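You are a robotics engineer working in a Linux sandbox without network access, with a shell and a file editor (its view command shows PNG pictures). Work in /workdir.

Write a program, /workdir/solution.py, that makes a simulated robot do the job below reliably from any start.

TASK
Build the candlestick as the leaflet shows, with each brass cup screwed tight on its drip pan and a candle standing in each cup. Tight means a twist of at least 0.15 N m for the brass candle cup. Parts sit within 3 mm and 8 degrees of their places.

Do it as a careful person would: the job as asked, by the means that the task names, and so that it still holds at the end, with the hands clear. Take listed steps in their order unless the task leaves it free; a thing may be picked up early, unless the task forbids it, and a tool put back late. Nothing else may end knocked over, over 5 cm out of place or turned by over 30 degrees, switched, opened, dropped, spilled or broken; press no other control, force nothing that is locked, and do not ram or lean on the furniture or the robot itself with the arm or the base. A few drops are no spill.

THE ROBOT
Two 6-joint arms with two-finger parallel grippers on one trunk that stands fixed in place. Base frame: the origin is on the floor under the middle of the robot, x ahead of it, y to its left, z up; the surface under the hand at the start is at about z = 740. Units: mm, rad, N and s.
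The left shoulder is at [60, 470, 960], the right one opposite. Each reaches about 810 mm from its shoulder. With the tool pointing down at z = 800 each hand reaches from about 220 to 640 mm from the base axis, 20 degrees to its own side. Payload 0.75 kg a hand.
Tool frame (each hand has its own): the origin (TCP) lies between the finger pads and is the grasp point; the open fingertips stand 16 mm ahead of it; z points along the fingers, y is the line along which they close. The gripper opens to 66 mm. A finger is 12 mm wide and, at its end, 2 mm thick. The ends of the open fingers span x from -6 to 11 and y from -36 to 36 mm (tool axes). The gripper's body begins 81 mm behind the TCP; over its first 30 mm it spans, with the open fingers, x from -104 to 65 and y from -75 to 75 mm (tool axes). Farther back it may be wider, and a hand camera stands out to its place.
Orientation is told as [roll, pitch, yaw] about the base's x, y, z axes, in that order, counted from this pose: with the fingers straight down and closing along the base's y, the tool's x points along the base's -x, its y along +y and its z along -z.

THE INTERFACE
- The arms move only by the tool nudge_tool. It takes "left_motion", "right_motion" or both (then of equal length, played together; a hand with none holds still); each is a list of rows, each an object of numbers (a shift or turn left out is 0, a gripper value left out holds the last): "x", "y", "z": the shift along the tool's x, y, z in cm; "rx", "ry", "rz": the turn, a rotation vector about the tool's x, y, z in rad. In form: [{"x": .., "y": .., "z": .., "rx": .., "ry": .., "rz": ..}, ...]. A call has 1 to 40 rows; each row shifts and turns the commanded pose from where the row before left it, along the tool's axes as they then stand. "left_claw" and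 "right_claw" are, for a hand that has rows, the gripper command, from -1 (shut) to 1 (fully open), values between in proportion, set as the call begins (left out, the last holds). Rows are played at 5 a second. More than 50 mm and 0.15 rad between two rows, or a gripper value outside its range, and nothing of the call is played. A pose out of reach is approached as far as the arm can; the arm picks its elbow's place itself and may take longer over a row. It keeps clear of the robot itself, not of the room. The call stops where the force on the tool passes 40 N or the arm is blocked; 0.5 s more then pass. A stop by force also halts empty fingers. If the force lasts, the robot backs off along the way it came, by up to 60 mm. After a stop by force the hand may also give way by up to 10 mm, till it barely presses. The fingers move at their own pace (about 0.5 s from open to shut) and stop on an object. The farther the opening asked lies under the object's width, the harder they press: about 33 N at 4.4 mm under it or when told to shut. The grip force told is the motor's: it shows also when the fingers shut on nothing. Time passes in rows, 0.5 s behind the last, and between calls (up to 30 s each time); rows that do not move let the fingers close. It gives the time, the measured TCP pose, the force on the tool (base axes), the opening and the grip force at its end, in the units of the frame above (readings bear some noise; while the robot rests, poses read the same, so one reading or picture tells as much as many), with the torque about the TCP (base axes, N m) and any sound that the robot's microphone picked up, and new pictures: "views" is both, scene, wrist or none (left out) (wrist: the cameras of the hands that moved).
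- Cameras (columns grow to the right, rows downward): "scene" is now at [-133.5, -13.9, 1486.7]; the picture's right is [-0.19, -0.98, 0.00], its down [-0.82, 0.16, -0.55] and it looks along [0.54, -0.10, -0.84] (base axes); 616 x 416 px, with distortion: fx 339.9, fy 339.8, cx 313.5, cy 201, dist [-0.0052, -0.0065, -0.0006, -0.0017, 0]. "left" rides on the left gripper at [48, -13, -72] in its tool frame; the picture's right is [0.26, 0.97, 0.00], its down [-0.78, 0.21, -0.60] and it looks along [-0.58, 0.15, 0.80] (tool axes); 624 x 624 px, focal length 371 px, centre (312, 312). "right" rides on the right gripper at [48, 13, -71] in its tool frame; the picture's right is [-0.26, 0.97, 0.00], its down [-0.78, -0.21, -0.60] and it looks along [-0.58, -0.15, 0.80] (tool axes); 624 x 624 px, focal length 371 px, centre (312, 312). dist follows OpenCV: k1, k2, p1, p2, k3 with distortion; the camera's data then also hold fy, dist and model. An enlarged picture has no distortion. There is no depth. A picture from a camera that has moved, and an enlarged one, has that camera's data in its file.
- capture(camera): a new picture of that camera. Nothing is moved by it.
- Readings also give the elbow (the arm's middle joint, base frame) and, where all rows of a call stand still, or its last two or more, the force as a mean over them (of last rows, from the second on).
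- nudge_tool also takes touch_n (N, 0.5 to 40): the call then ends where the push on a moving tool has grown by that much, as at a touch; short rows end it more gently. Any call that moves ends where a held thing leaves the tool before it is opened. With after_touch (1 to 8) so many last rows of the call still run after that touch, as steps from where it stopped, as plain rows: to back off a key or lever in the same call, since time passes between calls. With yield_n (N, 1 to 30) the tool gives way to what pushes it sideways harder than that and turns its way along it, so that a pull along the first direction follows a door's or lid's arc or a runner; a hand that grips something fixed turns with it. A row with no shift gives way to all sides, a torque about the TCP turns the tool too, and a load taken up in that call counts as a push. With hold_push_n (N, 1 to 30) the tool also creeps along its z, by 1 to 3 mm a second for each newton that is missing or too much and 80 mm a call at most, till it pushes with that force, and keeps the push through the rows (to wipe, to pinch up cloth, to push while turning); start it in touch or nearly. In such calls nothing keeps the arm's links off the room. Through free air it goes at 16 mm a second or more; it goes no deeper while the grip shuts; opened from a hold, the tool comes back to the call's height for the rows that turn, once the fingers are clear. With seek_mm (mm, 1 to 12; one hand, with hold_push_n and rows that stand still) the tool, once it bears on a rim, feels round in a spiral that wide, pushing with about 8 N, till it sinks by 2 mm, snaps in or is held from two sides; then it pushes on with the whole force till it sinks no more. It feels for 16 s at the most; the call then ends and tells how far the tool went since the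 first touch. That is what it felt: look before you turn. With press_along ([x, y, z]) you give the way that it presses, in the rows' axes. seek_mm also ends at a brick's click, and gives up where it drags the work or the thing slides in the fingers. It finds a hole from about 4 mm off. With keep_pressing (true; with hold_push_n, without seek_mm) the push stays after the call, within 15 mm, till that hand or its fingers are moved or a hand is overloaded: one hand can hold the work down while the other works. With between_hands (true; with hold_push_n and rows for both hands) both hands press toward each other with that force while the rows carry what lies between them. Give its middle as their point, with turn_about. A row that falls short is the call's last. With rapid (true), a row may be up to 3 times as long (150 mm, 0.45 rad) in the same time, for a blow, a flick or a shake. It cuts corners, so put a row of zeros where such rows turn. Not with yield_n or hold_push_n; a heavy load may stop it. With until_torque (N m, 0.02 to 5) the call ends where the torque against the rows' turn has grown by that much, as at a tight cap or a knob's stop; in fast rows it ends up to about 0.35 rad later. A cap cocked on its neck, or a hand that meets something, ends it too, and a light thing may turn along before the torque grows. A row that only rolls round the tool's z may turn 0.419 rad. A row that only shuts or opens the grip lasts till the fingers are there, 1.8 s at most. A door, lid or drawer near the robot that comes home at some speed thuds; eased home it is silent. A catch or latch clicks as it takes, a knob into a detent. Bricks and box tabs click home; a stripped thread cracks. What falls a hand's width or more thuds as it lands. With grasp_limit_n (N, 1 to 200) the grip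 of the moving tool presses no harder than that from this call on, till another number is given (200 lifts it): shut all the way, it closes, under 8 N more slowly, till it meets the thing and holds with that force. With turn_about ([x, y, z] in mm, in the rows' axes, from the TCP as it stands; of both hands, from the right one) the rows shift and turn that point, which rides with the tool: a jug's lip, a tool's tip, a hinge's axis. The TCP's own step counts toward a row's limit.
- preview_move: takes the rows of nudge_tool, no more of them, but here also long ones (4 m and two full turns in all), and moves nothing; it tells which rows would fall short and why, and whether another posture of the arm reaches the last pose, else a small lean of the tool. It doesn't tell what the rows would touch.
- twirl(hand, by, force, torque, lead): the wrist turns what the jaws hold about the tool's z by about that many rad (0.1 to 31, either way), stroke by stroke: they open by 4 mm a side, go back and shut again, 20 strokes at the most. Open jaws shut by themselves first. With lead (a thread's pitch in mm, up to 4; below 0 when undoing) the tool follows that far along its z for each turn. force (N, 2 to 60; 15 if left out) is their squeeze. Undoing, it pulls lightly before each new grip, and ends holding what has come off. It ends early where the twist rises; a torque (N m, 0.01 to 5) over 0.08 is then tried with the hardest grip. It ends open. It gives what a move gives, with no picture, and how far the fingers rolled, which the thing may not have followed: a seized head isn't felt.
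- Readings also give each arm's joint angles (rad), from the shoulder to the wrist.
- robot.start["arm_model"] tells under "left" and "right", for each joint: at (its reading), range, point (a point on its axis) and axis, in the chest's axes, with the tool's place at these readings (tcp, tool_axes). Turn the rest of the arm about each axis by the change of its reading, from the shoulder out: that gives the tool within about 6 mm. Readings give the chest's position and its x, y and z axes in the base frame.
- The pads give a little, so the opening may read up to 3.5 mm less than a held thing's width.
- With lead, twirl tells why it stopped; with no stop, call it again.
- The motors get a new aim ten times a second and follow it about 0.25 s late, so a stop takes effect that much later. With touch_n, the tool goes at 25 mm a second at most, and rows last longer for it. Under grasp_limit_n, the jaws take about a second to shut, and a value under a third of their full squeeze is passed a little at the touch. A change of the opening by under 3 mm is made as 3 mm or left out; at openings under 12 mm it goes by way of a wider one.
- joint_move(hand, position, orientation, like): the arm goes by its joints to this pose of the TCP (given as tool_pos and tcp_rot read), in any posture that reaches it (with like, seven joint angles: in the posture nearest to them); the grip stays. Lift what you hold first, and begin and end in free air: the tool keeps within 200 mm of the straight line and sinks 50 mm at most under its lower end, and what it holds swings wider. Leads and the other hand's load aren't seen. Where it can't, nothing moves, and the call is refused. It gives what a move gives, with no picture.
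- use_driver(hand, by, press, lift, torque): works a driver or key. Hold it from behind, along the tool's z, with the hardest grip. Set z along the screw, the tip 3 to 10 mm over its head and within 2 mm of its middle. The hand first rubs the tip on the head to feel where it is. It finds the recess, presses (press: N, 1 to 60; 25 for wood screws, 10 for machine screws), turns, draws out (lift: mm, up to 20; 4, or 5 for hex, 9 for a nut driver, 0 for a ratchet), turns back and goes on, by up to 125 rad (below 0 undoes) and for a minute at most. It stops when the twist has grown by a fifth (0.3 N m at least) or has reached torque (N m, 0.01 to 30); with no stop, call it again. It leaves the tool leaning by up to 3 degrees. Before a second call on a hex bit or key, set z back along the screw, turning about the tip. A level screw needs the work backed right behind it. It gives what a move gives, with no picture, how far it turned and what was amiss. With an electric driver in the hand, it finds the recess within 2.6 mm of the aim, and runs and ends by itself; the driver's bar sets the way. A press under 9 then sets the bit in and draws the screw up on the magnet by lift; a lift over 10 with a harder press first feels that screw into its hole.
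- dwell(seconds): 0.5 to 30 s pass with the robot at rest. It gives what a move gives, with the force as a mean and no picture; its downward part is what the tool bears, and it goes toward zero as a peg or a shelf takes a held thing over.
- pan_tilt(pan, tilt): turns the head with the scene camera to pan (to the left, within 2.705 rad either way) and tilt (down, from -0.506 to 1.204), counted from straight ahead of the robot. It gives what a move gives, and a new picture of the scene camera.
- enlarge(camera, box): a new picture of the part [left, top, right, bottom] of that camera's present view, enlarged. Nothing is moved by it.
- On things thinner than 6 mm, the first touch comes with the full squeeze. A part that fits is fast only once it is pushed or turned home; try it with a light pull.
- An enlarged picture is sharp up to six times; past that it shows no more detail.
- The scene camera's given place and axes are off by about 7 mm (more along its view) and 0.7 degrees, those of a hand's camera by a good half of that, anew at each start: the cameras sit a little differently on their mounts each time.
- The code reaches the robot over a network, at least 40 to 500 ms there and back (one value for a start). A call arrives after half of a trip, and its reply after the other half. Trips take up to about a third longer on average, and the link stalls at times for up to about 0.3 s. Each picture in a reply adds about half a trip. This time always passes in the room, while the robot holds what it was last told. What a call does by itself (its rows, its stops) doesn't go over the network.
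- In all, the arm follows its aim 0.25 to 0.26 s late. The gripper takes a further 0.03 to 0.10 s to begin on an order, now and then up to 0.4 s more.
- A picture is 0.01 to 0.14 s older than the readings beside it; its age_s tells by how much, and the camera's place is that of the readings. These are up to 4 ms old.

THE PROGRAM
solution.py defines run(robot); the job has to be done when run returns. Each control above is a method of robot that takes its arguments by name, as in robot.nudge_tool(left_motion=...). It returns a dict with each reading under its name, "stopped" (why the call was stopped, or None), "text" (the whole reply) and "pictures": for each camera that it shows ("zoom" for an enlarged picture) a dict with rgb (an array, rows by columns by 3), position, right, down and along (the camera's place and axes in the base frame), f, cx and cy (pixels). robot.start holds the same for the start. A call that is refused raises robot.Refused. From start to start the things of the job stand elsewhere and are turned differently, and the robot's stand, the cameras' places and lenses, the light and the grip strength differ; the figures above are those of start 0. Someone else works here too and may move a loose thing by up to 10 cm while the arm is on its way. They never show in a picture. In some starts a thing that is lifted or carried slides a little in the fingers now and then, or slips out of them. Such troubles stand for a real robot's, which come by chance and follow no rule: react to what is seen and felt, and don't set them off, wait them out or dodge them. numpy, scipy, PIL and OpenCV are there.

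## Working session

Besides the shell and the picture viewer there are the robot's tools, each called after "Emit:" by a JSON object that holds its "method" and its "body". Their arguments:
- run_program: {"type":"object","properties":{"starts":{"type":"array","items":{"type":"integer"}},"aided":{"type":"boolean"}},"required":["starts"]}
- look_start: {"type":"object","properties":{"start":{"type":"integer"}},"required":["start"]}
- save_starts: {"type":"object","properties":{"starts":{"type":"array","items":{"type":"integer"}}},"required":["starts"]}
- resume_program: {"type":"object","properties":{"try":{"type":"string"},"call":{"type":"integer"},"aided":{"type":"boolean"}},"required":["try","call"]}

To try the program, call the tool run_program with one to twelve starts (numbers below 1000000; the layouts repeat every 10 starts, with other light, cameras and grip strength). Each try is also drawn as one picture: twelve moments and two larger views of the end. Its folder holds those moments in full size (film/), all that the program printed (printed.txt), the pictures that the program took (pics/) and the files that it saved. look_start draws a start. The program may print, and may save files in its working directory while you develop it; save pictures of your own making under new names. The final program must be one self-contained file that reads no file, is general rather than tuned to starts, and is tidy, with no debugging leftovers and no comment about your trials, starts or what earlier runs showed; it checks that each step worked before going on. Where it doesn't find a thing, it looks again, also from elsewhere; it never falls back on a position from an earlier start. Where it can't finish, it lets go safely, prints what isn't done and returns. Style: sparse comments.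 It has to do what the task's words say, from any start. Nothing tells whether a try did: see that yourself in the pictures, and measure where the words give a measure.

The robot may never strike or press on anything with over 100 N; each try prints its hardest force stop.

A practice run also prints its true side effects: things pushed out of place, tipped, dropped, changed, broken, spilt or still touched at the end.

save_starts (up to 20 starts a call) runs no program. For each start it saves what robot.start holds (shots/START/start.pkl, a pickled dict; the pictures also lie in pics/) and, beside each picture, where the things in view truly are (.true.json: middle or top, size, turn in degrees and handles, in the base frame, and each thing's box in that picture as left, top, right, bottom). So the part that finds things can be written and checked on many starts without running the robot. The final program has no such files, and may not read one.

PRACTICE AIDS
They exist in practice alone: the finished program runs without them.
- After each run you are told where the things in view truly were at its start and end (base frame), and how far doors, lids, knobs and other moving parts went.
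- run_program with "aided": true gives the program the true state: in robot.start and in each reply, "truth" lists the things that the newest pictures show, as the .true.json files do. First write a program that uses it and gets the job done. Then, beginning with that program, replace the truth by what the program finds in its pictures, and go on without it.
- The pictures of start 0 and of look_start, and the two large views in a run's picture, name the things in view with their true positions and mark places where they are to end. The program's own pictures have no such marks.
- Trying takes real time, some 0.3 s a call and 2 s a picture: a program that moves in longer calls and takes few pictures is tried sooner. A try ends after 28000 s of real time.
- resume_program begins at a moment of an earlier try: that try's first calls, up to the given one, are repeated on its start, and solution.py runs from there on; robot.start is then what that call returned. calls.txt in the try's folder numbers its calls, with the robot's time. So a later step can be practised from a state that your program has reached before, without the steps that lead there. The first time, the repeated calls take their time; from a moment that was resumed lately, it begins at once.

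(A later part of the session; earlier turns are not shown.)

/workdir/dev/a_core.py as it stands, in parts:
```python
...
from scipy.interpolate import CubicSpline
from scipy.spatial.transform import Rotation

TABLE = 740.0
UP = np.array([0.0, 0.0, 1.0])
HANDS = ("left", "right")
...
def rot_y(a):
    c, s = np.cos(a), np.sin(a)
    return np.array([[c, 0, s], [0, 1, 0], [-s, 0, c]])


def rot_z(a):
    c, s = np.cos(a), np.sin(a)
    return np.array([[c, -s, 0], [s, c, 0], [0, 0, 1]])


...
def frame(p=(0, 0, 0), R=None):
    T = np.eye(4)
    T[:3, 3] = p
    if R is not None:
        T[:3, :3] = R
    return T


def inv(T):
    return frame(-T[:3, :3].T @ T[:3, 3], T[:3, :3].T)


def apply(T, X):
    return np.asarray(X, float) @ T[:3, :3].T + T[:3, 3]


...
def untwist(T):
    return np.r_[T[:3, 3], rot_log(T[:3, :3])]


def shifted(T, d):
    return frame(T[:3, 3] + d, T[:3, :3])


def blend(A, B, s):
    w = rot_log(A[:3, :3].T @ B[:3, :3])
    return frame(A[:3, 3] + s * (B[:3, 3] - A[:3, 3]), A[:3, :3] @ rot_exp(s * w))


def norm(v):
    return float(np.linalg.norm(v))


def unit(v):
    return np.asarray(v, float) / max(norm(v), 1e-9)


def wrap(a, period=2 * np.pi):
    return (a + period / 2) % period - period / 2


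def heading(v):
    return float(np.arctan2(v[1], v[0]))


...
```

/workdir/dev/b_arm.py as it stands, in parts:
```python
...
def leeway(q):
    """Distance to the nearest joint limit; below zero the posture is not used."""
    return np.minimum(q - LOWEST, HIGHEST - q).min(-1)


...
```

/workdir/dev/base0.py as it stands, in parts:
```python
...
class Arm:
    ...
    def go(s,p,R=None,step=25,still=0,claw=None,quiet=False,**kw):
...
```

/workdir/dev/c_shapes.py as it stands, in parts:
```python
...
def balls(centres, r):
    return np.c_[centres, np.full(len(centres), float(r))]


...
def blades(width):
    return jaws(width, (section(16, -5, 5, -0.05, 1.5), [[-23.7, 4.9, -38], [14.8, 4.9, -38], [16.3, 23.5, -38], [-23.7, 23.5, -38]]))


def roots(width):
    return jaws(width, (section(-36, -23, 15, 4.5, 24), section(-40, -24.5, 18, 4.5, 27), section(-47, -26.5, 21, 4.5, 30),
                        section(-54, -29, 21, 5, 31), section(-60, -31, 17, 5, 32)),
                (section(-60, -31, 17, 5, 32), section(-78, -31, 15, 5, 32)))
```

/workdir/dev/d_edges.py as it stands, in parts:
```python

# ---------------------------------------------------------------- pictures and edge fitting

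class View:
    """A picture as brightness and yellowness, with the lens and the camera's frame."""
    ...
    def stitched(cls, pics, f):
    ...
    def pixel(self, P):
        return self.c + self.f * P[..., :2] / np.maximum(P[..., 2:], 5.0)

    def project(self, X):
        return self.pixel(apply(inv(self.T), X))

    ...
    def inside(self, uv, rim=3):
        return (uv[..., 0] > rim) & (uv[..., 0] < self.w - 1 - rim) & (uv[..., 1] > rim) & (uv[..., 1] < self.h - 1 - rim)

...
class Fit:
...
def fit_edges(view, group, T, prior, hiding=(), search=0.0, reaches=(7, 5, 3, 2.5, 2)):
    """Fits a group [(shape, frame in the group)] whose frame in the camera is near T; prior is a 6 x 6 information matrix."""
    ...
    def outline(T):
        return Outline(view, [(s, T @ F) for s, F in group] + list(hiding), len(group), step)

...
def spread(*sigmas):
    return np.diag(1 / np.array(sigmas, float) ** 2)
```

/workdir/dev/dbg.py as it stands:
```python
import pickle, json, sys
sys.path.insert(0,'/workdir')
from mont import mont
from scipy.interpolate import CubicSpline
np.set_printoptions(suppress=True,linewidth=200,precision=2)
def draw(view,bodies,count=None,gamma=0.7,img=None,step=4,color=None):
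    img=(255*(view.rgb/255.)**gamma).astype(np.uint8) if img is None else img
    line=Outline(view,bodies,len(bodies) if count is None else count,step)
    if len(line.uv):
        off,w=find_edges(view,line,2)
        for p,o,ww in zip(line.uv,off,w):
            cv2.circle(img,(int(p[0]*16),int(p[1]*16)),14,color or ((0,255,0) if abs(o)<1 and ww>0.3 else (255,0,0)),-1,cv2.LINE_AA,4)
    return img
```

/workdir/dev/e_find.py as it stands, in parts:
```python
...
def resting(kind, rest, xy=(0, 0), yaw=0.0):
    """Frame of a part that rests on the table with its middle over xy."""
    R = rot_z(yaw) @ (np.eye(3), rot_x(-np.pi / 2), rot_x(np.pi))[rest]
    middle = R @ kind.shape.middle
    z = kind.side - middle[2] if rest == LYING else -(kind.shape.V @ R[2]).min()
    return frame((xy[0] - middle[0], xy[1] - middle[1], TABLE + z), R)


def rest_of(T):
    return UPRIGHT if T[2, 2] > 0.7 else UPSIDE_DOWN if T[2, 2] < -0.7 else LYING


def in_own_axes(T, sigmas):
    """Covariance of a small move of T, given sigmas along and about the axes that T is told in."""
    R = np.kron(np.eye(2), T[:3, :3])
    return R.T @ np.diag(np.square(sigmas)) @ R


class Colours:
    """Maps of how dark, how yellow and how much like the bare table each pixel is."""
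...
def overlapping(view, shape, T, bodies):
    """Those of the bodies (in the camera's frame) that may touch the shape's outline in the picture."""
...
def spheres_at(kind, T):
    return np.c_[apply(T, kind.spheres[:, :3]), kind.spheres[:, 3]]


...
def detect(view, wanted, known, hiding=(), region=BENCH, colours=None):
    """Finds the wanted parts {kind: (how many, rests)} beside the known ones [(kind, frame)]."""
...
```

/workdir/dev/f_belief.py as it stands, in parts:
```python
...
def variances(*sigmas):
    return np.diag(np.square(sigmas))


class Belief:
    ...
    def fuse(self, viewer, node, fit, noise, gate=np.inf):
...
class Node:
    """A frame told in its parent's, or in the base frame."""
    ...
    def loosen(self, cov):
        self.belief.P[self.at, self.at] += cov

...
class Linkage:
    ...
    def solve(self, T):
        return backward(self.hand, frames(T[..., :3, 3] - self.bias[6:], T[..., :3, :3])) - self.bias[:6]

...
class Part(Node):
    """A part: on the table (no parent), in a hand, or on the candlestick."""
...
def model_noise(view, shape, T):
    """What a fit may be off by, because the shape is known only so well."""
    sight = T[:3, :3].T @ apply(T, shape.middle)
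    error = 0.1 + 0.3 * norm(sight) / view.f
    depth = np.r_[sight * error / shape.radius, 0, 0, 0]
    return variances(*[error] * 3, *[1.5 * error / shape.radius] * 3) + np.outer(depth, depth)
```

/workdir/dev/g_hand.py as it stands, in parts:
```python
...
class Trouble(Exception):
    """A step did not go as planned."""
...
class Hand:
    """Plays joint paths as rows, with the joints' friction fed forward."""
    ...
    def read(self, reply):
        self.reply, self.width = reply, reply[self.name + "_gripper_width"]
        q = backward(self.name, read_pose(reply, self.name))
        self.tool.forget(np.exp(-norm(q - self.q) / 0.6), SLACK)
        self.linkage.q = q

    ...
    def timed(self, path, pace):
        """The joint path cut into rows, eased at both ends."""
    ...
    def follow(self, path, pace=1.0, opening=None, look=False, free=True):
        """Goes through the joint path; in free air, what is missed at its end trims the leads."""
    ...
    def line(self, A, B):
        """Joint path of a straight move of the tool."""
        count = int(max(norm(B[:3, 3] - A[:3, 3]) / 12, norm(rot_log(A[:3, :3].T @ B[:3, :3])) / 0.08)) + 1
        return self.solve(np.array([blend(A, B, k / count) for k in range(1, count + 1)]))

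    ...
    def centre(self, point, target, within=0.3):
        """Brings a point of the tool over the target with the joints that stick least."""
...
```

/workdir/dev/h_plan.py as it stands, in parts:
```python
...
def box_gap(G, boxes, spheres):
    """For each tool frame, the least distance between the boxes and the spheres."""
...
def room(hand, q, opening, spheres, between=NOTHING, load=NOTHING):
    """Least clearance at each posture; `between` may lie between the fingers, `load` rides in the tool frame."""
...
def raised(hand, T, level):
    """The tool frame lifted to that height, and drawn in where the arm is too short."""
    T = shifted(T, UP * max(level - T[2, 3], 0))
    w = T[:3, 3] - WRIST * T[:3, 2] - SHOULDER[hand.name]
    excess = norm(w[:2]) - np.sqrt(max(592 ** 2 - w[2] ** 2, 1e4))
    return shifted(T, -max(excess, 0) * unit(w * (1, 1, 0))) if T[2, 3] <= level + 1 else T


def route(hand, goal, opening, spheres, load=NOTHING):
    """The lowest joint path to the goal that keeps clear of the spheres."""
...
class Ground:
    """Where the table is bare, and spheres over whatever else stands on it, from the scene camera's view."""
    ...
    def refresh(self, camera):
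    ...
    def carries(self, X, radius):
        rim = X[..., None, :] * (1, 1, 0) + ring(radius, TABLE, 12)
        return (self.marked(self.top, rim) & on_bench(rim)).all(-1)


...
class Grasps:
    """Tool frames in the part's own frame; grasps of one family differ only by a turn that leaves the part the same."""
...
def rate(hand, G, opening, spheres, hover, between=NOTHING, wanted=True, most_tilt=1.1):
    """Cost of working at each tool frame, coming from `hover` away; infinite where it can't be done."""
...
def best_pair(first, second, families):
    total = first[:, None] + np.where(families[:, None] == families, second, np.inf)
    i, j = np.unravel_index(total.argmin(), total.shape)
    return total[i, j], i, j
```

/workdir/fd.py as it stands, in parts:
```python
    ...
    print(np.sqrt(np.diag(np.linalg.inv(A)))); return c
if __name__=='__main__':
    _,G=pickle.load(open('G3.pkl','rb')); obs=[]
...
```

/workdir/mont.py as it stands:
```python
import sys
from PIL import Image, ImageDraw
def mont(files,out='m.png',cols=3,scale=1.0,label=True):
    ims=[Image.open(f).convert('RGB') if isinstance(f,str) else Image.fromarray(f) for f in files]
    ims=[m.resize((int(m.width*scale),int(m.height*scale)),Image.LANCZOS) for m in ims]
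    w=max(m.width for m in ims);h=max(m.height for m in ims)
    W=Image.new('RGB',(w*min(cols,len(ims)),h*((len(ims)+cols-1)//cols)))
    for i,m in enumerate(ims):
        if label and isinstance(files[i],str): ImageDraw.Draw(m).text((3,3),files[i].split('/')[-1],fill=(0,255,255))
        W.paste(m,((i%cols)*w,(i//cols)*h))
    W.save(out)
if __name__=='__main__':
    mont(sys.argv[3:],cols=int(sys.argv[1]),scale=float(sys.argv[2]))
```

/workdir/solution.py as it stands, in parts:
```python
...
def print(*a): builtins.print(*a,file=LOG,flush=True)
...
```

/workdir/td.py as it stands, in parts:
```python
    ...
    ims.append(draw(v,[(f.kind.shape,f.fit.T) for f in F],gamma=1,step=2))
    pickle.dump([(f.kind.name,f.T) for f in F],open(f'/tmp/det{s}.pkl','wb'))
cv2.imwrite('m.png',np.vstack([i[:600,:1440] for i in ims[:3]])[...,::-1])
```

```bash
cd /workdir && cat > dev/i_eyes.py <<'E'

# ---------------------------------------------------------------- keeping track of the parts

class Eyes:
    """Holds the belief about the parts and feeds it from the cameras."""

    def __init__(self, robot):
        self.robot, self.belief = robot, Belief()
        self.hands = [Hand(robot, self.belief, name) for name in HANDS]
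        self.parts = [Part(self.belief, kind) for kind in KINDS for _ in range(kind.count)]
        self.foot = self.parts[0]
        self.scene = self.ground = None

    def of_kind(self, kind):
        return [p for p in self.parts if p.kind is kind]

    def obstacles(self, *but):
        return np.vstack([self.ground.spheres] + [p.spheres for p in self.parts if p.known and p not in but])

    def bodies(self, viewer, *but):
        camera = inv(viewer.T)
        bodies = [(p.kind.shape, camera @ p.T) for p in self.parts if p.known and p not in but]
        for hand in self.hands:
            if viewer is hand.camera:
                bodies += [(blades(hand.width), camera @ hand.T), (roots(hand.width), camera @ hand.T)]
        return [(shape, T) for shape, T in bodies if shape.stuff == BLACK or apply(T, shape.middle)[2] > 10]

    def overview(self):
        """The whole work area, stitched from enlarged pictures of the scene camera."""
        if self.scene is None:
            self.wide = View.of(self.robot.pan_tilt(pan=0.0, tilt=0.88)["pictures"]["scene"])
            self.scene = Node(self.belief, None, self.wide.T, variances(8, 8, 14, 0.014, 0.014, 0.014))
        wide, pics = self.wide, []
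        for near, far in ((BENCH[0, 0] - 15, 470), (440, BENCH[1, 0] + 50)):
            uv = wide.project([(x, y, TABLE) for x in (near, far) for y in BENCH[:, 1]])
            low, high = np.maximum(uv.min(0), 0), np.minimum(uv.max(0), (wide.w, wide.h))
            edges = np.linspace(low[0], high[0], 4)
            for left, right in zip(edges, edges[1:]):
                box = [max(int(left) - 3, 0), int(low[1]), min(int(right) + 3, wide.w), int(high[1])]
                pics.append(self.robot.enlarge(camera="scene", box=box)["pictures"]["zoom"])
        view = View.stitched(pics, 1100)
        view.T = self.scene.T
        return view

    def picture(self, hand):
        pic = hand.reply.get("pictures", {}).pop(hand.name, None) or self.robot.capture(camera=hand.name)["pictures"][hand.name]
        view = View.of(pic)
        view.T = hand.camera.T
        return view

    def adopt(self, view, viewer, rests=None, region=BENCH, colours=None):
        """Looks in the picture for the parts whose place is not known."""
        lost = [p for p in self.parts if not p.known]
        wanted = {p.kind: (sum(o.kind is p.kind for o in lost), rests or (LYING if p.kind is CUP else UPRIGHT,)) for p in lost}
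        fingers = [b for b in self.bodies(viewer) if b[0].stuff == BLACK]
        found = detect(view, wanted, [(p.kind, p.T) for p in self.parts if p.known], fingers, region, colours) if lost else []
        for sighting in found:
            part = next(p for p in self.of_kind(sighting.kind) if not p.known)
            part.lay(sighting.T, 40, 0.3)
            part.turn_known = False
            self.belief.fuse(viewer, part, sighting.fit, model_noise(view, part.kind.shape, sighting.fit.T))
        view.T = viewer.T

    def blur(self, view, shape, T, S):
        """How far off in pixels the outline may be, as a whole and at its ends."""
        sight = T[:3, :3].T @ apply(T, shape.middle)
        J = (np.eye(3) - np.outer(unit(sight), unit(sight))) @ np.c_[np.eye(3), np.cross(np.eye(3), shape.middle).T]
        ends = shape.radius * np.sqrt(np.trace(S[3:, 3:]) + unit(sight) @ S[:3, :3] @ unit(sight) / norm(sight) ** 2)
        return np.sqrt(np.linalg.eigvalsh(J @ S @ J.T)[-1]) * view.f / norm(sight), ends * view.f / norm(sight)

    def measure(self, view, viewer, part, doubt=None, least=0.5):
        """Fits the part where it is expected, give or take `doubt`; tells the fit, and believes a good one."""
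        shape = part.kind.shape
        T, _, S = self.belief.between(viewer, part)
        hiding = overlapping(view, shape, T, self.bodies(viewer, part))
        noise, extra = model_noise(view, shape, T), np.zeros((6, 6)) if doubt is None else doubt
        starts = [T]
        if part.kind.symmetry == 4 and not part.turn_known and part.parent is None and view.f > 1.6 * norm(T[:3, 3]):
            starts, extra = [T @ frame(R=rot_z(a)) for a in (0, 0.26, -0.26, 0.52, -0.52, 0.78)], extra + variances(0, 0, 0, 0, 0, 0.2)
        whole, ends = self.blur(view, shape, T, S + extra)
        reach = float(np.clip(3 + ends, 4, 9))
        fits = [fit_edges(view, [(shape, np.eye(4))], start, np.linalg.inv(S + extra + noise), hiding,
                          min(3 * whole, 70) if whole > 1.7 else 0, (reach, 0.7 * reach, 3, 2)) for start in starts]
        fit = max(fits, key=lambda f: f.share)
        fit.believed = False
        if fit.share >= least and fit.count >= 18:
            part.loosen(extra)
            fit.believed = self.belief.fuse(viewer, part, fit, noise, 40)
            part.turn_known |= len(starts) > 1 and fit.believed
        view.T = viewer.T
        return fit

    def in_view(self, view, farthest):
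        camera, seen = inv(view.T), []
        for p in self.parts:
            P = apply(camera, p.middle)
            if p.known and P[2] > 20 and norm(P) < farthest + p.kind.shape.radius:
                if view.inside(view.pixel(P), -0.5 * p.kind.shape.radius * view.f / P[2]):
                    seen.append((norm(P) - p.kind.shape.radius, p))
        return [p for _, p in sorted(seen, key=lambda s: s[0])]

    def orient(self, view, viewer):
        """Puts the camera right by all loose parts at once, while its own place is too vague for single fits."""
        parts = [p for p in self.in_view(view, 520) if p.parent is None]
        if not parts:
            return
        anchor = min(parts, key=lambda p: norm(view.project(p.middle) - view.c))
        T, _, S = self.belief.between(viewer, anchor)
        whole, _ = self.blur(view, anchor.kind.shape, T, S)
        if whole > 7 and len(parts) > 2:
            group = [(p.kind.shape, inv(anchor.T) @ p.T) for p in parts]
            fingers = [b for b in self.bodies(viewer) if b[0].stuff == BLACK]
            fit = max((fit_edges(view, group, frame(R=rot_z(roll)) @ T, np.linalg.inv(S + variances(2, 2, 2, 0.01, 0.01, 0.01)), fingers,
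                                 min(3 * whole, 75), (14, 10, 7, 5, 4, 3)) for roll in (0, -0.05, 0.05)), key=lambda f: f.count)
            if fit.share > 0.25:
                self.belief.fuse(viewer, anchor, fit, variances(2, 2, 2, 0.008, 0.008, 0.008))
                view.T = viewer.T

    def look(self, hand, *sought):
        """Updates what the hand's camera sees; true if all the sought parts are found."""
        view = self.picture(hand)
        self.orient(view, hand.camera)
        others = [p for p in self.in_view(view, 380) if p not in sought and p is not hand.held][:7]
        fits = {p: self.measure(view, hand.camera, p, least=0.5 if p in sought else 0.6) for p in list(sought) + others}
        for part in sought:
            for shift, turn in ((2, 0.06), (6, 0.2)):
                if not fits[part].believed or fits[part].share < 0.7:
                    lean = turn if part.parent else 0.003
                    doubt = in_own_axes(part.local, (shift, shift, shift if part.parent else 0.2, lean, lean, turn))
                    again = self.measure(view, hand.camera, part, doubt, max(0.55, fits[part].share + 0.1))
                    fits[part] = again if again.believed else fits[part]
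        self.view, self.fits = view, fits
        return all(fits[p].believed for p in sought)

    def check_fingers(self, hand, view):
        """Finds where the camera sits on the hand from the fingers' outline."""
        T = inv(hand.camera.local)
        fit = max((fit_edges(view, [(blades(hand.width), np.eye(4))], shifted(T, (0, 0, dz)), spread(8, 8, 8, 0.005, 0.005, 0.005),
                             [(roots(hand.width), shifted(T, (0, 0, dz)))], 40, (16, 10, 6, 4, 3, 2)) for dz in (-10, -3, 4, 11)),
                  key=lambda f: f.share)
        good = fit.share > 0.75 and self.belief.fuse(hand.camera, hand.tool, fit, variances(0.2, 0.2, 0.3, 0.002, 0.002, 0.002))
        view.T = hand.camera.T
        return good
E
cat > dev/j_skills.py <<'E'

# ---------------------------------------------------------------- picking up, setting down, fitting on

class Slot:
    """A place on the candlestick: on which part, where on it, and how far above it a part first meets its guide."""

    def __init__(self, kind, carrier, local, entry):
        self.kind, self.carrier, self.local, self.entry, self.part, self.done = kind, carrier, local, entry, None, False

    def planned(self, site):
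        return site if self.carrier is None else self.carrier.planned(site) @ self.local

    @property
    def T(self):
        return self.carrier.part.T @ self.local


PAN_FLOOR, CUP_FLOOR = 3.0, 11.9
PLAY = {BALL: (0.4, 0.4, 0.3, 0.01, 0.01, 0.06), SPACER: (0.4, 0.4, 0.4, 0.015, 0.015, 0.06),
        LONG: (0.4, 0.4, 0.4, 0.015, 0.015, 0.06), SHORT: (0.4, 0.4, 0.5, 0.015, 0.015, 0.06),
        PAN: (0.5, 0.5, 0.3, 0.015, 0.015, 0.003), CUP: (0.3, 0.3, 0.5, 0.01, 0.01, 0.003), CANDLE: (1, 1, 1.5, 0.03, 0.03, 0.003)}


def make_slots():
    """The leaflet's places in its order, the foot first."""
    slots, z = [Slot(FOOT, None, np.eye(4), 0)], POST_BASE
    for kind, thickness, turn in ((BALL, 40, 0), (LONG, LONG.hub, 0), (SPACER, 34, 0), (SHORT, SHORT.hub, np.pi / 2)):
        slots.append(Slot(kind, slots[0], frame(UP * z, rot_z(turn)), POST_TOP - z))
        z += thickness
    studs = [(arm, (s * arm.kind.reach, 0, arm.kind.seat), arm.kind.stud) for arm in (slots[2], slots[4]) for s in (1, -1)]
    studs.append((slots[4], (0, 0, SHORT.hub), POST_TOP - z))
    cups = [Slot(CUP, arm, frame(at + UP * PAN_FLOOR), length - PAN_FLOOR) for arm, at, length in studs]
    return (slots + [Slot(PAN, arm, frame(at), length) for arm, at, length in studs] + cups
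            + [Slot(CANDLE, cup, frame(UP * CUP_FLOOR), CUP.height - CUP_FLOOR) for cup in cups])


def hover_over(kind, G, T):
    """Where the open fingers wait before they go down round a part, from the grasp."""
    if kind is FOOT:
        return -42 * G[..., :3, 2] * (1, 1, 0) / np.linalg.norm(G[..., :2, 2], axis=-1, keepdims=True) + 14 * UP
    top = (spheres_at(kind, T) @ (0, 0, 1, 1)).max()
    return UP * np.maximum(top + 32 - G[..., 2, 3], 42)[..., None]


class Skills(Eyes):
    def __init__(self, robot):
        super().__init__(robot)
        self.slots = make_slots()
        self.slots[0].part = self.foot
        self.parked = set()

    def parking(self, hand):
        side = np.sign(SHOULDER[hand.name][1])
        return frame((280, side * 500, 1060), rot_z(side * 0.13) @ DOWNWARD)

    def park(self, hand):
        if hand.name not in self.parked:
            self.travel(hand, self.parking(hand), alone=False)
            self.parked.add(hand.name)

    def travel(self, hand, goal, opening=None, look=False, alone=True):
        for other in self.hands if alone else ():
            if other is not hand:
                self.park(other)
        self.parked.discard(hand.name)
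        load = spheres_at(hand.held.kind, hand.held.local) if hand.held else NOTHING
        path = route(hand, goal, hand.width if hand.held else max(hand.width, opening or 0), self.obstacles(hand.held), load)
        hand.follow(path, 0.8 if hand.held else 1.0, opening, look)

    def pick(self, hand, part, grasp, grasps):
        """Takes the part and lifts it; false if it turns out to lie otherwise than planned."""
        planned = part.T
        hover = hover_over(part.kind, planned @ grasp, planned)
        self.travel(hand, shifted(planned @ grasp, hover), grasps.opening, look=True)
        if not self.look(hand, part):
            part.known = False
            raise Trouble("the %s is not where it was" % part.kind.name)
        change = untwist(inv(planned) @ part.T)
        if norm(change[:3]) > 8 or norm(change[3:]) > 0.17:
            return False
        G = part.T @ grasp
        if norm((hand.T[:3, 3] - hover - G[:3, 3])[:2]) > 4:
            hand.go(shifted(G, 0.8 * hover))
        hand.go(shifted(G, 0.25 * hover * (1, 1, 0) + 7 * UP))
        hand.go(G, 0.25)
        held_at = apply(inv(grasp), UP * part.kind.grip[0])
        hand.centre(held_at, apply(G, held_at), 0.7)
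        width = hand.grip(0)
        if not -4 < width - grasps.width < 2.5:
            hand.grip(grasps.opening)
            part.loosen(in_own_axes(part.T, (4, 4, 0, 0, 0, 0.1 * bool(part.kind.symmetry))))
            part.turn_known = False
            hand.go(shifted(G, hover))
            raise Trouble("the fingers did not shut on the %s" % part.kind.name)
        local = inv(hand.T) @ part.T
        local[1, 3] -= apply(local, UP * part.kind.grip[0])[1]
        part.put(hand.tool, local, in_own_axes(local, (1.0, 0.3, 1.0, 0.012, 0.035, 0.03)))
        hand.held, hand.unloaded = part, hand.trim.copy()
        if part.kind is not FOOT:
            hand.go(shifted(hand.T, 30 * UP))
        return True

    def check_hold(self, hand, *sought):
        part = hand.held
        part.loosen(in_own_axes(part.local, (0.3, 0.05, 0.3, 0.003, 0.015, 0.003)))
        if hand.width < part.kind.grip[2] - 6:
            hand.held, part.known = None, False
            raise Trouble("the %s slipped out of the fingers" % part.kind.name)
        return self.look(hand, part, *sought)

    def let_go(self, hand, opening=None):
        part, T = hand.held, hand.held.T
        hand.grip(opening or min(hand.width + 15, 66))
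        hand.held, hand.trim = None, hand.unloaded
        return part, T

    def set_down(self, hand, goal):
        part = hand.held
        self.travel(hand, shifted(goal @ inv(part.local), 24 * UP), look=True)
        self.check_hold(hand)
        G = goal @ inv(part.local)
        hand.go(shifted(G, 7 * UP))
        hand.go(shifted(G, -2.5 * UP), 0.15, free=False)
        self.leave(hand)

    def leave(self, hand):
        """Opens the fingers on a part that stands on the table, and sees that it does."""
        part, T = self.let_go(hand)
        G, rest = hand.T, rest_of(T)
        part.lay(resting(part.kind, rest, apply(T, part.kind.shape.middle), heading(T[:3, 0])), 1.5, 0.04)
        hand.go(shifted(G, hover_over(part.kind, G, part.T)), look=True)
        if not self.look(hand, part):
            part.known = False
            raise Trouble("the %s did not stay where it was put" % part.kind.name)

    def around(self, T, *but):
        """The obstacles apart from those on the axis of T, and those on it."""
        spheres = self.obstacles(*but)
        on_axis = np.linalg.norm(spheres[:, :2] - T[:2, 3], axis=1) < 23
        return spheres[~on_axis], spheres[on_axis]

    def shake(self):
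        """Allows for what a touch may have done to the candlestick."""
        self.foot.loosen(variances(0.4, 0.4, 0, 0, 0, 0.008))
        for slot in self.slots[1:]:
            if slot.part is not None and slot.kind is not CUP:
                slot.part.loosen(variances(*PLAY[slot.kind]) * 0.25)

    def line_up(self, hand, slot, spin):
        """Brings the held part just over its guide; gives the tool frame for each height of the part over its place."""
        part, carrier = hand.held, slot.carrier.part
        at = lambda lift: slot.T @ frame(UP * lift, spin) @ inv(part.local)
        over = at(slot.entry + 22)
        spheres, between = self.around(slot.T, part)
        for back in (34, 20, 0):
            aside = shifted(over, -back * unit(over[:3, 0] * (1, 1, 0)))
            q = hand.solve(aside[None])
            if leeway(q)[0] > 0.01 and room(hand, q, hand.width, spheres, between, spheres_at(part.kind, part.local))[0] > 8:
                break
        self.travel(hand, aside, look=True)
        if not self.check_hold(hand, carrier):
            raise Trouble("the %s or its place is not in sight" % part.kind.name)
        hand.go(at(slot.entry + 19))
        hand.go(at(slot.entry + 10), look=True)
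        self.check_hold(hand, carrier)
        hand.go(at(slot.entry + 3.5), 0.2)
        hand.centre(part.local[:3, 3], apply(slot.T, UP * slot.entry))
        return at

    def height_over(self, part, slot):
        return apply(inv(slot.T), part.T[:3, 3])[2]

    def fit_on(self, hand, slot, spin):
        """Lowers the held part over its post or stud, or into its cup, and lets go."""
        part = hand.held
        for _ in range(4):
            at = self.line_up(hand, slot, spin)
            _, between = self.around(slot.T, part)
            lowest = next(lift for lift in np.arange(-2.0, 200, 2) if box_gap(at(lift)[None], BODY, between)[0] > 5)
            stages = [slot.entry - 9, slot.entry - 30] if slot.entry > 40 else []
            for lift in [s for s in stages if s > lowest + 3] + [lowest]:
                hand.go(at(lift), 0.15 if lift > slot.entry - 35 else 0.4, free=False)
                stuck = self.height_over(part, slot) > max(lift, 0) + 4.5
                if stuck:
                    break
            self.shake()
            if not stuck:
                break
            hand.go(at(slot.entry + 22))
        else:
            raise Trouble("the %s would not go on" % part.kind.name)
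        self.let_go(hand)
        self.settle(hand, part, slot, spin)

    def settle(self, hand, part, slot, spin):
        """Draws the open hand back and sees that the part sits in its place."""
        part.put(slot.carrier.part, slot.local @ frame(R=spin), variances(*PLAY[part.kind]))
        part.mounted, slot.part = True, part
        G = hand.T
        top = max((s[2] + s[3] for s in self.around(slot.T)[1]))
        hand.go(shifted(G, 22 * UP), look=True)
        seen = self.look(hand, part)
        hand.go(shifted(G, UP * max(top + 30 - G[2, 3], 30)))
        error = untwist(inv(slot.local @ frame(R=spin)) @ part.local)
        if not seen or norm(error[:3]) > 3 or norm(error[3:5]) > 0.12:
            raise Trouble("the %s does not sit in its place" % part.kind.name)
        slot.done = True

    def screw_on(self, hand, slot, spin):
        part = hand.held
        at = self.line_up(hand, slot, spin)
        hand.go(at(slot.entry - 5), 0.15, free=False)
        for _ in range(4):
            hand.read(self.robot.twirl(hand=hand.name, by=31, force=15, torque=0.2, lead=1.0))
            print(hand.reply["text"])
        raise SystemExit
E
cat > dev/k_job.py <<'E'

# ---------------------------------------------------------------- the job

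def flat_gaps(X, spheres):
    """Distance seen from above between points and spheres."""
    return np.linalg.norm(X[..., None, :2] - spheres[:, :2], axis=-1) - spheres[:, 3]


def reach_of(hand, X):
    return np.linalg.norm(np.asarray(X)[..., :2] - SHOULDER[hand.name][:2], axis=-1)


class Job(Skills):
    def __init__(self, robot):
        super().__init__(robot)
        self.grasps = {(kind, rest): Grasps(kind, rest) for kind in KINDS for rest in (UPRIGHT, LYING) if rest == UPRIGHT or kind.side}
        self.site = None

    # -- getting to know the table and the hands

    def begin(self):
        for hand in self.hands:
            lifted = hand.line(hand.T, raised(hand, hand.T, 1050))
            hand.follow(np.vstack([lifted, hand.solve(self.parking(hand))]))
            self.parked.add(hand.name)
        view = self.overview()
        colours = Colours(view)
        self.adopt(view, self.scene, colours=colours)
        self.ground = Ground(view, colours, self.bodies(self.scene))
        for hand in self.hands:
            self.calibrate(hand)

    def calibrate(self, hand):
        side, checks = np.sign(SHOULDER[hand.name][1]), 0
        for x, y, turn, lean in ((400, 130, 0.0, 0.0), (420, 280, 1.3, -0.35), (400, 200, -1.5, -0.4)):
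            X = np.array([x, side * y, 985.0])
            goal = frame(X, rot_z(heading(X - SHOULDER[hand.name]) + side * turn) @ rot_y(lean) @ DOWNWARD)
            self.travel(hand, raised(hand, goal, 985), 44, look=True)
            checks += self.check_fingers(hand, View.of(hand.reply["pictures"][hand.name]))
            self.look(hand)
        if not checks:
            raise Trouble("the %s camera does not see its fingers" % hand.name)

    def search(self):
        for hand in self.hands:
            self.park(hand)
        view = self.overview()
        for part in self.parts:
            if part.known and part.parent is None:
                part.known = self.measure(view, self.scene, part, least=0.4).believed or part.known
        self.adopt(view, self.scene)
        self.adopt(view, self.scene, (UPRIGHT, LYING))

    # -- where the candlestick is to stand

    def planned_spheres(self, site, kind):
        """The candlestick as it will be by the time that the last part of this kind is fetched."""
        last = max(i for i, slot in enumerate(self.slots) if slot.kind is kind) + (kind.count > 1)
        return np.vstack([spheres_at(slot.kind, slot.planned(site)) for slot in self.slots[:last]])

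    def way_gap(self, kind, T, site):
        """By how much parts at the frames T keep out of the way of the foot and of the growing candlestick."""
        built = self.planned_spheres(site, kind)
        X = T[:, None, :3, 3] + kind.spheres[:, :3] @ T[:, :3, :3].transpose(0, 2, 1)
        margin = kind.spheres[:, 3] + (26 if kind is CANDLE else 12)
        gaps = (flat_gaps(X, built[::2]).min(2) - margin).min(1)
        if not self.slots[0].done:
            track = balls(np.linspace(self.foot.T[:3, 3], site[:3, 3], 12), 64)
            gaps = np.minimum(gaps, (flat_gaps(X, track).min(2) - margin).min(1))
        grip = apply(resting(kind, UPRIGHT), UP * (kind.grip[0] + kind.grip[1]))[2]
        access = np.where(built[:, 2] + built[:, 3] > grip + 62, 78, 30 + kind.grip[2] / 2)
        return np.minimum(gaps, (flat_gaps(T[:, :3, 3] + T[:, :3, :3] @ kind.shape.middle, built) - access).min(1))

    def screwers(self, site):
        """For each cup's place, the hands that can stand upright over it."""
        able = []
        for slot in self.slots:
            if slot.kind is CUP:
                X = apply(slot.planned(site), UP * (slot.entry + 30.5 + 24))
                G = [frame(X, rot_z(heading(X - SHOULDER[hand.name])) @ DOWNWARD) for hand in self.hands]
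                able.append([hand for hand, T in zip(self.hands, G) if hand.solve(T)[2] > 0.36])
        return able

    def drag_plan(self, site):
        """The best hand and grasp for sliding the foot to the site, and the foot's frames on the way."""
        grasps, best = self.grasps[FOOT, UPRIGHT], (np.inf,)
        start = self.foot.T
        goal = site @ frame(R=rot_z(np.pi / 2 * np.round(heading(site[:3, :3].T @ start[:3, 0]) / (np.pi / 2))))
        way = np.array([blend(start, goal, s) for s in np.linspace(0, 1, 9)])
        for hand in self.hands:
            G = way[:, None] @ grasps.G
            q = hand.solve(G)
            spare = leeway(q).min(0)
            cost = np.where((spare > 0.02) & (np.abs(np.diff(q, axis=0)).max((0, 2)) < 0.45), 0.1 / (spare + 0.03), np.inf)
            cost += (grasps.table[:, 2] / 60) ** 2
            for step in (0, 8) if np.isfinite(cost).any() else ():
                hover = hover_over(FOOT, G[step], way[step])
                cost += 0.5 * rate(hand, G[step], grasps.opening, self.drag_obstacles, hover, wanted=np.isfinite(cost))
            best = min(best, (cost.min(), hand, grasps.G[cost.argmin()], way), key=lambda b: b[0])
        return best

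    def choose_site(self):
        rated, loose = [], [p for p in self.parts[1:] if p.known]
        cups = np.array([p.middle for p in self.of_kind(CUP) if p.known])
        nearer = [(reach_of(hand, cups) < reach_of(other, cups) + 40).sum() for hand, other in (self.hands, self.hands[::-1])]
        for x in range(300, 391, 15):
            for y in range(-100, 101, 25):
                for turn in np.radians(np.arange(-90, 90, 15)):
                    site = frame((x, y, TABLE), rot_z(heading(self.foot.T[:3, 0]) + turn))
                    studs = np.array([slot.planned(site)[:3, 3] for slot in self.slots if slot.kind is CUP])
                    able = self.screwers(site)
                    if all(able) and studs[:, 0].min() > 240 and self.ground.carries(site[:3, 3], 72):
                        strain = sum((np.maximum(reach_of(hand, studs) - 560, 0) ** 2).sum() for hand in self.hands) / 120 ** 2
                        handed = sum(max(able.count([hand]) - n, 0) for hand, n in zip(self.hands, nearer))
                        rated.append((strain + 1.2 * handed + (wrap(turn, np.pi / 2) / 0.6) ** 2, site))
        rated = sorted(rated, key=lambda r: r[0])[:60]
        rated = [(cost + sum(self.way_gap(p.kind, p.T[None], site)[0] < 0 for p in loose if p.kind is not CUP)
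                  + 10 * (gap(self.planned_spheres(site, CANDLE), self.ground.spheres) < 15), site) for cost, site in rated]
        self.drag_obstacles, best = self.ground.spheres, (np.inf,)
        for cost, site in sorted(rated, key=lambda r: r[0]):
            if cost + 2 < best[0]:
                best = min(best, (cost + self.drag_plan(site)[0], site), key=lambda b: b[0])
        if not np.isfinite(best[0]):
            raise Trouble("no place is found for the foot")
        self.site = best[1]

    def drag_foot(self):
        self.drag_obstacles = self.obstacles(self.foot)
        cost, *plan = self.drag_plan(self.site)
        if not np.isfinite(cost):
            self.site = None
            raise Trouble("the foot can't be brought to its place")
        hand, grasp, way = plan
        if not self.pick(hand, self.foot, grasp, self.grasps[FOOT, UPRIGHT]):
            return
        grip = inv(self.foot.local)
        path = np.vstack([hand.line(a @ grip, b @ grip) for a, b in zip(way, way[1:])])
        hand.follow(path, 0.3, free=False)
        self.leave(hand)
        if norm((self.foot.T - self.site)[:2, 3]) < 12:
            self.stand_foot()

    def stand_foot(self):
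        quarter = np.pi / 2 * np.round(heading(self.foot.T[:3, :3].T @ self.site[:3, 0]) / (np.pi / 2))
        self.foot.lay(self.foot.T @ frame(R=rot_z(quarter)), 1.0, 0.02)
        self.site, self.slots[0].done = self.foot.T, True

    # -- clearing the site, standing cups up, bringing parts nearer

    def hands_for(self, part):
        if part.kind is not CUP:
            return self.hands
        able = [hands for hands, slot in zip(self.screwers(self.site), (s for s in self.slots if s.kind is CUP)) if not slot.done]
        cups = sorted((p for p in self.of_kind(CUP) if p.known and not p.mounted), key=lambda p: -p.middle[1])
        for hand, order in zip(self.hands, (cups, cups[::-1])):
            if order.index(part) < able.count([hand]):
                return [hand]
        return [hand for hand in self.hands if any(hand in hands for hands in able)]

    def lack(self, part, T, hands, reach):
        """What is still to be done about a part at the frames T before it can be fitted."""
        middle = T[:, :3, 3] + T[:, :3, :3] @ part.kind.shape.middle
        beyond = np.min([reach_of(hand, middle) for hand in hands], 0) - reach
        return np.where(T[:, 2, 2] < 0.7, 8.0, np.maximum(3.0 * (self.way_gap(part.kind, T, self.site) < 0),
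                                                       np.where(beyond > 0, 3.5 + beyond / 100, 0)))

    def spots(self, part, rest):
        """Free places on the table, and how crowded each is."""
        kind = part.kind
        X = np.stack(np.meshgrid(np.arange(235, 680, 18.0), np.arange(-430, 470, 18.0), [TABLE]), -1).reshape(-1, 3)
        spheres = self.obstacles(part)
        X = X[self.ground.carries(X, 34) & (flat_gaps(X, spheres).min(1) > 32) & (np.min([reach_of(h, X) for h in self.hands], 0) > 230)]
        yaws = np.arange(0, np.pi, np.pi / 8) if kind.symmetry == 2 else np.arange(0, 2 * np.pi, np.pi / 4) if rest == LYING else [0]
        X = X[::2] if len(yaws) > 1 else X
        T = np.array([shifted(resting(kind, rest, yaw=yaw), x * (1, 1, 0)) for x in X for yaw in yaws])
        S = kind.spheres[::3] if len(kind.spheres) > 12 else kind.spheres
        points = T[:, None, :3, 3] + S[:, :3] @ T[:, :3, :3].transpose(0, 2, 1)
        tall = spheres[:, 2] + spheres[:, 3] > TABLE + 50
        gaps = np.min([cKDTree(spheres[m, :2]).query(points[..., :2])[0] - extra for m, extra in ((~tall, 10), (tall, 18))], 0) - S[:, 3]
        ok = (gaps.min(1) > (14 if kind.symmetry == 2 else 22)) & self.ground.carries(points, 14).all(1)
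        return T[ok], 2.5 * np.exp(-gaps.min(1)[ok] / 30)

    def pick_costs(self, hand, part):
        grasps = self.grasps[part.kind, rest_of(part.T)]
        G = part.T @ grasps.G
        return grasps, rate(hand, G, grasps.opening, self.obstacles(part), hover_over(part.kind, G, part.T))

    def relay(self, part, hands, reach):
        """Moves a part to a better place on the table; false if there is none to be reached."""
        kind, now = part.kind, self.lack(part, part.T[None], hands, reach)[0]
        picks = [(hand,) + self.pick_costs(hand, part) for hand in self.hands]
        picks = [p for p in picks if np.isfinite(p[2]).any()]
        spheres, best = self.obstacles(part), (np.inf,)
        for rest in (UPRIGHT, LYING) if rest_of(part.T) == LYING else (UPRIGHT,):
            if np.isfinite(best[0]):
                break
            T, crowding = self.spots(part, rest)
            lack = self.lack(part, T, hands, reach)
            worth = np.where((lack < now - 0.4) | (rest == LYING), lack + crowding, np.inf) + np.linalg.norm(T[:, :3, 3] - part.T[:3, 3], axis=1) / 500
            worth += np.maximum(np.min([reach_of(hand, T[:, :3, 3]) for hand in hands], 0) - 520, 0) / 100
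            for hand, grasps, first in picks:
                families = grasps.families(0 if rest == UPRIGHT and kind.symmetry != 2 else max(kind.symmetry, 1))
                wanted = np.isin(families, families[np.isfinite(first)])
                tried, hits = np.zeros((0, 4, 4)), 0
                for k in np.argsort(worth):
                    if worth[k] + first.min() >= best[0] or hits > 7 or len(tried) > 90:
                        break
                    if reach_of(hand, T[k, :3, 3]) > 730 or (np.abs(tried - T[k]) * (60, 60, 60, 1)).max((1, 2), initial=0).min(initial=99) < 30:
                        continue
                    tried = np.concatenate([tried, T[k:k + 1]])
                    G = T[k] @ grasps.G
                    second = rate(hand, G, grasps.opening, spheres, hover_over(kind, G, T[k]), wanted=wanted)
                    cost, i, j = best_pair(first, second, families)
                    if rest == LYING and np.isfinite(cost):
                        steep = np.abs(grasps.table[:, 1]) < 60
                        cost += min(rate(h, G, grasps.opening, spheres, 45 * UP, wanted=steep).min() for h in self.hands)
                    hits += np.isfinite(cost)
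                    best = min(best, (cost + worth[k], hand, grasps, i, T[k] @ grasps.G[j] @ inv(grasps.G[i])), key=lambda b: b[0])
        if not np.isfinite(best[0]):
            return False
        _, hand, grasps, i, goal = best
        if self.pick(hand, part, grasps.G[i], grasps):
            self.set_down(hand, goal)
        return True

    def tidy(self):
        """Makes one move towards a clear site with all cups upright; false if there is none to make."""
        for kind in (LONG, SHORT, CANDLE, BALL, SPACER, PAN, CUP):
            for part in sorted((p for p in self.of_kind(kind) if p.known and not p.mounted), key=lambda p: (rest_of(p.T), p.middle[0])):
                hands, reach = self.hands_for(part), 570 if kind is CUP else 2000
                if self.lack(part, part.T[None], hands, reach)[0] > 0 and self.relay(part, hands, reach):
                    return True
        return False

    # -- building

    def place_costs(self, hand, slot, grasps, wanted=True):
        lift = {BALL: 36, LONG: 8}.get(slot.kind, 0)
        G = slot.T @ frame(UP * lift) @ grasps.G
        spheres, between = self.around(slot.T)
        return rate(hand, G, grasps.opening, spheres, UP * (slot.entry + 24 - lift), between,
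                    wanted & (np.abs(grasps.table[:, 1]) < (1 if slot.kind is CUP else 46)))

    def build(self, slots):
        """Fills one of these places, or brings a part nearer for it."""
        kind = slots[0].kind
        grasps = self.grasps[kind, UPRIGHT]
        families = grasps.families(kind.symmetry)
        parts = [p for p in self.of_kind(kind) if p.known and not p.mounted]
        picks = [(hand, p, self.pick_costs(hand, p)[1]) for p in parts if rest_of(p.T) == UPRIGHT for hand in self.hands_for(p)]
        best, able = (np.inf,), set()
        for slot in slots:
            for hand in self.hands:
                second = self.place_costs(hand, slot, grasps)
                if np.isfinite(second).any():
                    able.add(hand)
                for _, part, first in (p for p in picks if p[0] is hand):
                    cost, i, j = best_pair(first, second, families)
                    cost += (slot.T[2, 3] / 12 - reach_of(hand, slot.T[:3, 3]) / 40) * (kind.count > 1) + 0.3 * (hand.name in self.parked)
                    best = min(best, (cost, hand, part, slot, i, j), key=lambda b: b[0])
        if not np.isfinite(best[0]):
            if not any(self.relay(part, [h for h in self.hands_for(part) if h in able], 540) for part in parts if able):
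                raise Trouble("no way is found to fit the %s" % kind.name)
            return
        _, hand, part, slot, i, j = best
        if self.pick(hand, part, grasps.G[i], grasps):
            spin = (grasps.G[j] @ inv(grasps.G[i]))[:3, :3]
            (self.screw_on if kind is CUP else self.fit_on)(hand, slot, spin)

    def step(self):
        """Does the next piece of work; false when all is done."""
        open_slots = [slot for slot in self.slots if not slot.done]
        if not open_slots:
            return False
        self.ground.refresh(self.scene.T)
        if not all(p.known for p in self.parts):
            self.search()
        if self.site is None:
            self.choose_site()
        if open_slots[0].kind is not FOOT:
            self.build([slot for slot in open_slots if slot.kind is open_slots[0].kind])
        elif not self.tidy():
            self.drag_foot()
        return True
E
sed -i 's/^from scipy.spatial.transform import Rotation/from scipy.spatial import cKDTree\nfrom scipy.spatial.transform import Rotation/' dev/a_core.py
```

```text
(no output)
```

```bash
cd /workdir && cat > load.py <<'E'
import glob
for f in sorted(glob.glob('/workdir/dev/[a-z]_*.py')):
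    if 'c_old' not in f and 'z_' not in f: exec(compile(open(f).read(),f,'exec'))
exec(open('/workdir/dev/dbg.py').read())
E
cat > mock.py <<'E'
exec(open('/workdir/load.py').read())
import time, traceback, os
class R: pass
def follow(self,path,pace=1.0,opening=None,look=False,free=True):
    self.robot.t+=len(self.timed(path,pace))*0.2+1.1; self.linkage.q=np.array(path[-1])
    self.robot.worst=min(self.robot.worst,leeway(np.array(path)).min())
    if opening is not None: self.width=opening
Hand.follow=follow
def grip(self,opening,look=False):
    self.width=opening or self.robot.want; self.robot.t+=1.5; return self.width
Hand.grip=grip
def topview(job,text=''):
    img=np.full((330,570,3),255,np.uint8); P=lambda s:(int((620-s[1])/2),int((830-s[0])/2))
    for s in job.ground.spheres: cv2.circle(img,P(s),int(s[3]/2),(200,)*3 if s[3]<20 else (255,200,200),-1)
    if job.site is not None:
        for s in job.planned_spheres(job.site,CANDLE): cv2.circle(img,P(s),int(s[3]/2),(200,255,200),-1)
    for p in job.parts:
        if p.known:
            for s in p.spheres: cv2.circle(img,P(s),max(1,int(s[3]/2)),{CANDLE:(0,200,255),CUP:(0,90,200) if rest_of(p.T) else (200,0,200),SPACER:(0,140,140)}.get(p.kind,(60,60,60)),-1)
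    cv2.putText(img,text,(3,15),0,.5,(0,0,0)); return img
class Mock(Job):
    def look(self,hand,*s): return True
    def pick(self,hand,part,grasp,grasps):
        self.robot.want=grasps.width; G=part.T@grasp; self.note=f"{hand.name[0]}:{part.kind.name[:3]}{'~' if rest_of(part.T) else ''}({np.degrees(np.arccos(-G[2,2])):.0f}"
        return super().pick(hand,part,grasp,grasps)
    def let_go(self,hand,opening=None):
        self.log.append(self.note+f">{np.degrees(np.arccos(np.clip(-hand.T[2,2],-1,1))):.0f})"); return super().let_go(hand,opening)
    def screw_on(self,hand,slot,spin): self.robot.t+=90; self.fit_on(hand,slot,spin)
    def settle(self,*a): self.log[-1]+='*'; super().settle(*a)
    def search(self): raise Trouble('search')
def make(s,shift=None):
    r=R(); r.start=pickle.load(open(f'/workdir/shots/{s}/start.pkl','rb')); r.t=0; r.worst=9
    job=Mock(r); job.log=[]
    d=pickle.load(open(f'/workdir/runs/006_start{s}/survey.pkl','rb')); v=View.stitched(d['tiles'][1:],1100)
    det=pickle.load(open(f'/tmp/det{s}.pkl','rb')); tf=[t for t in d['truth'] if 'foot' in t['name']][0]['centre']
    off=(np.array(tf)-[T for n,T in det if n=='foot'][0][:3,3])*(1,1,0)+(0 if shift is None else shift); v.T=shifted(v.T,off)
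    job.scene=Node(job.belief,None,v.T,np.eye(6))
    for n,T in det: next(p for p in job.parts if p.kind.name==n and not p.known).lay(shifted(T,off),1,.01)
    job.ground=Ground(v,Colours(v),job.bodies(job.scene))
    for h in job.hands: h.linkage.q=h.solve(job.parking(h)); job.parked.add(h.name)
    return job
if __name__=='__main__':
    ims=[]
    for a in sys.argv[1:]:
        s=int(a); rng=np.random.default_rng(s); job=make(s%10,None if s<10 else rng.normal(0,10,3)*(1,1,0)); t0=time.time(); mid=None
        if s>=10:
            for h in job.hands: h.linkage.bias=rng.normal(0,1,9)*[.018,.004,.006,.05,.025,.045,4,4,2]
        try:
            job.choose_site(); first=topview(job,a)
            for i in range(70):
                if not job.step(): break
                if mid is None and job.slots[0].done: mid=topview(job)
            res='OK' if i<69 else 'LOOP'
        except Trouble as e: res='FAIL '+str(e); first=first if job.site is not None else topview(job,a)
        print(s,res,len(job.log),'site',job.site[:2,3].round() if job.site is not None else None,f'cpu {time.time()-t0:.0f} sim {job.robot.t:.0f} lee {job.robot.worst:.2f}')
        if os.environ.get('V') or res!='OK': print('   ',' '.join(job.log))
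        ims.append(np.hstack([first,topview(job) if mid is None else mid,topview(job)]))
    cv2.imwrite('m.png',np.vstack(ims[:5]))
E
V=1 timeout 500 python3 mock.py 0 1 2
```

```text
0 OK 30 site [375. -50.] cpu 7 sim 1348 lee 0.01
    r:lon(10>10) r:can(0>0) r:can(0>0) r:cup~(0>0) r:cup~(40>50) r:cup~(46>44) l:cup(0>0) r:cup~(40>50) r:cup~(46>44) r:cup~(40>50) r:foo(36>36) r:bal(10>10)* r:lon(0>0)* r:spa(20>20)* l:sho(20>20)* l:pan(36>36)* l:pan(0>0)* l:pan(28>28)* l:pan(0>0)* l:pan(10>10)* l:cup(0>0)* r:cup(0>0)* r:cup(0>0)* r:cup(0>0)* r:cup(0>0)* r:can(20>20)* l:can(44>44)* r:can(10>10)* r:can(0>0)* r:can(10>10)*
1 FAIL no way is found to fit the cup 25 site [315. -50.] cpu 5 sim 887 lee 0.06
    l:lon(0>0) r:can(0>0) r:can(0>0) r:spa(0>0) r:cup~(0>0) r:cup~(34>56) l:cup~(46>44) l:cup(10>10) r:cup~(0>0) l:cup~(46>44) r:cup(10>10) l:foo(20>20) r:bal(20>20)* l:lon(10>10)* r:spa(0>0)* l:sho(28>28)* l:pan(0>0)* l:pan(36>36)* l:pan(10>10)* l:pan(10>10)* l:pan(10>10)* r:cup(0>0)* r:cup(0>0)* l:cup(10>10) l:cup(20>20)
2 OK 34 site [315. -50.] cpu 7 sim 1476 lee 0.04
    r:lon(0>0) l:bal(10>10) r:cup~(0>0) r:cup~(46>44) l:cup~(40>50) l:cup~(0>0) l:cup~(40>50) r:cup~(0>0) l:cup~(40>50) r:cup(0>0) l:foo(20>20) l:bal(10>10)* r:lon(0>0)* r:spa(0>0)* l:sho(20>20)* l:pan(0>0)* l:pan(36>36)* l:pan(10>10)* l:pan(10>10)* l:pan(10>10)* r:cup(0>0)* r:cup(0>0)* r:cup(0>0)* l:cup(0>0) r:cup(20>20) r:cup(0>0)* r:cup~(15>15) r:cup~(46>44) r:cup(0>0)* r:can(0>0)* r:can(10>10)* r:can(10>10)* l:can(28>28)* l:can(36>36)*
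```

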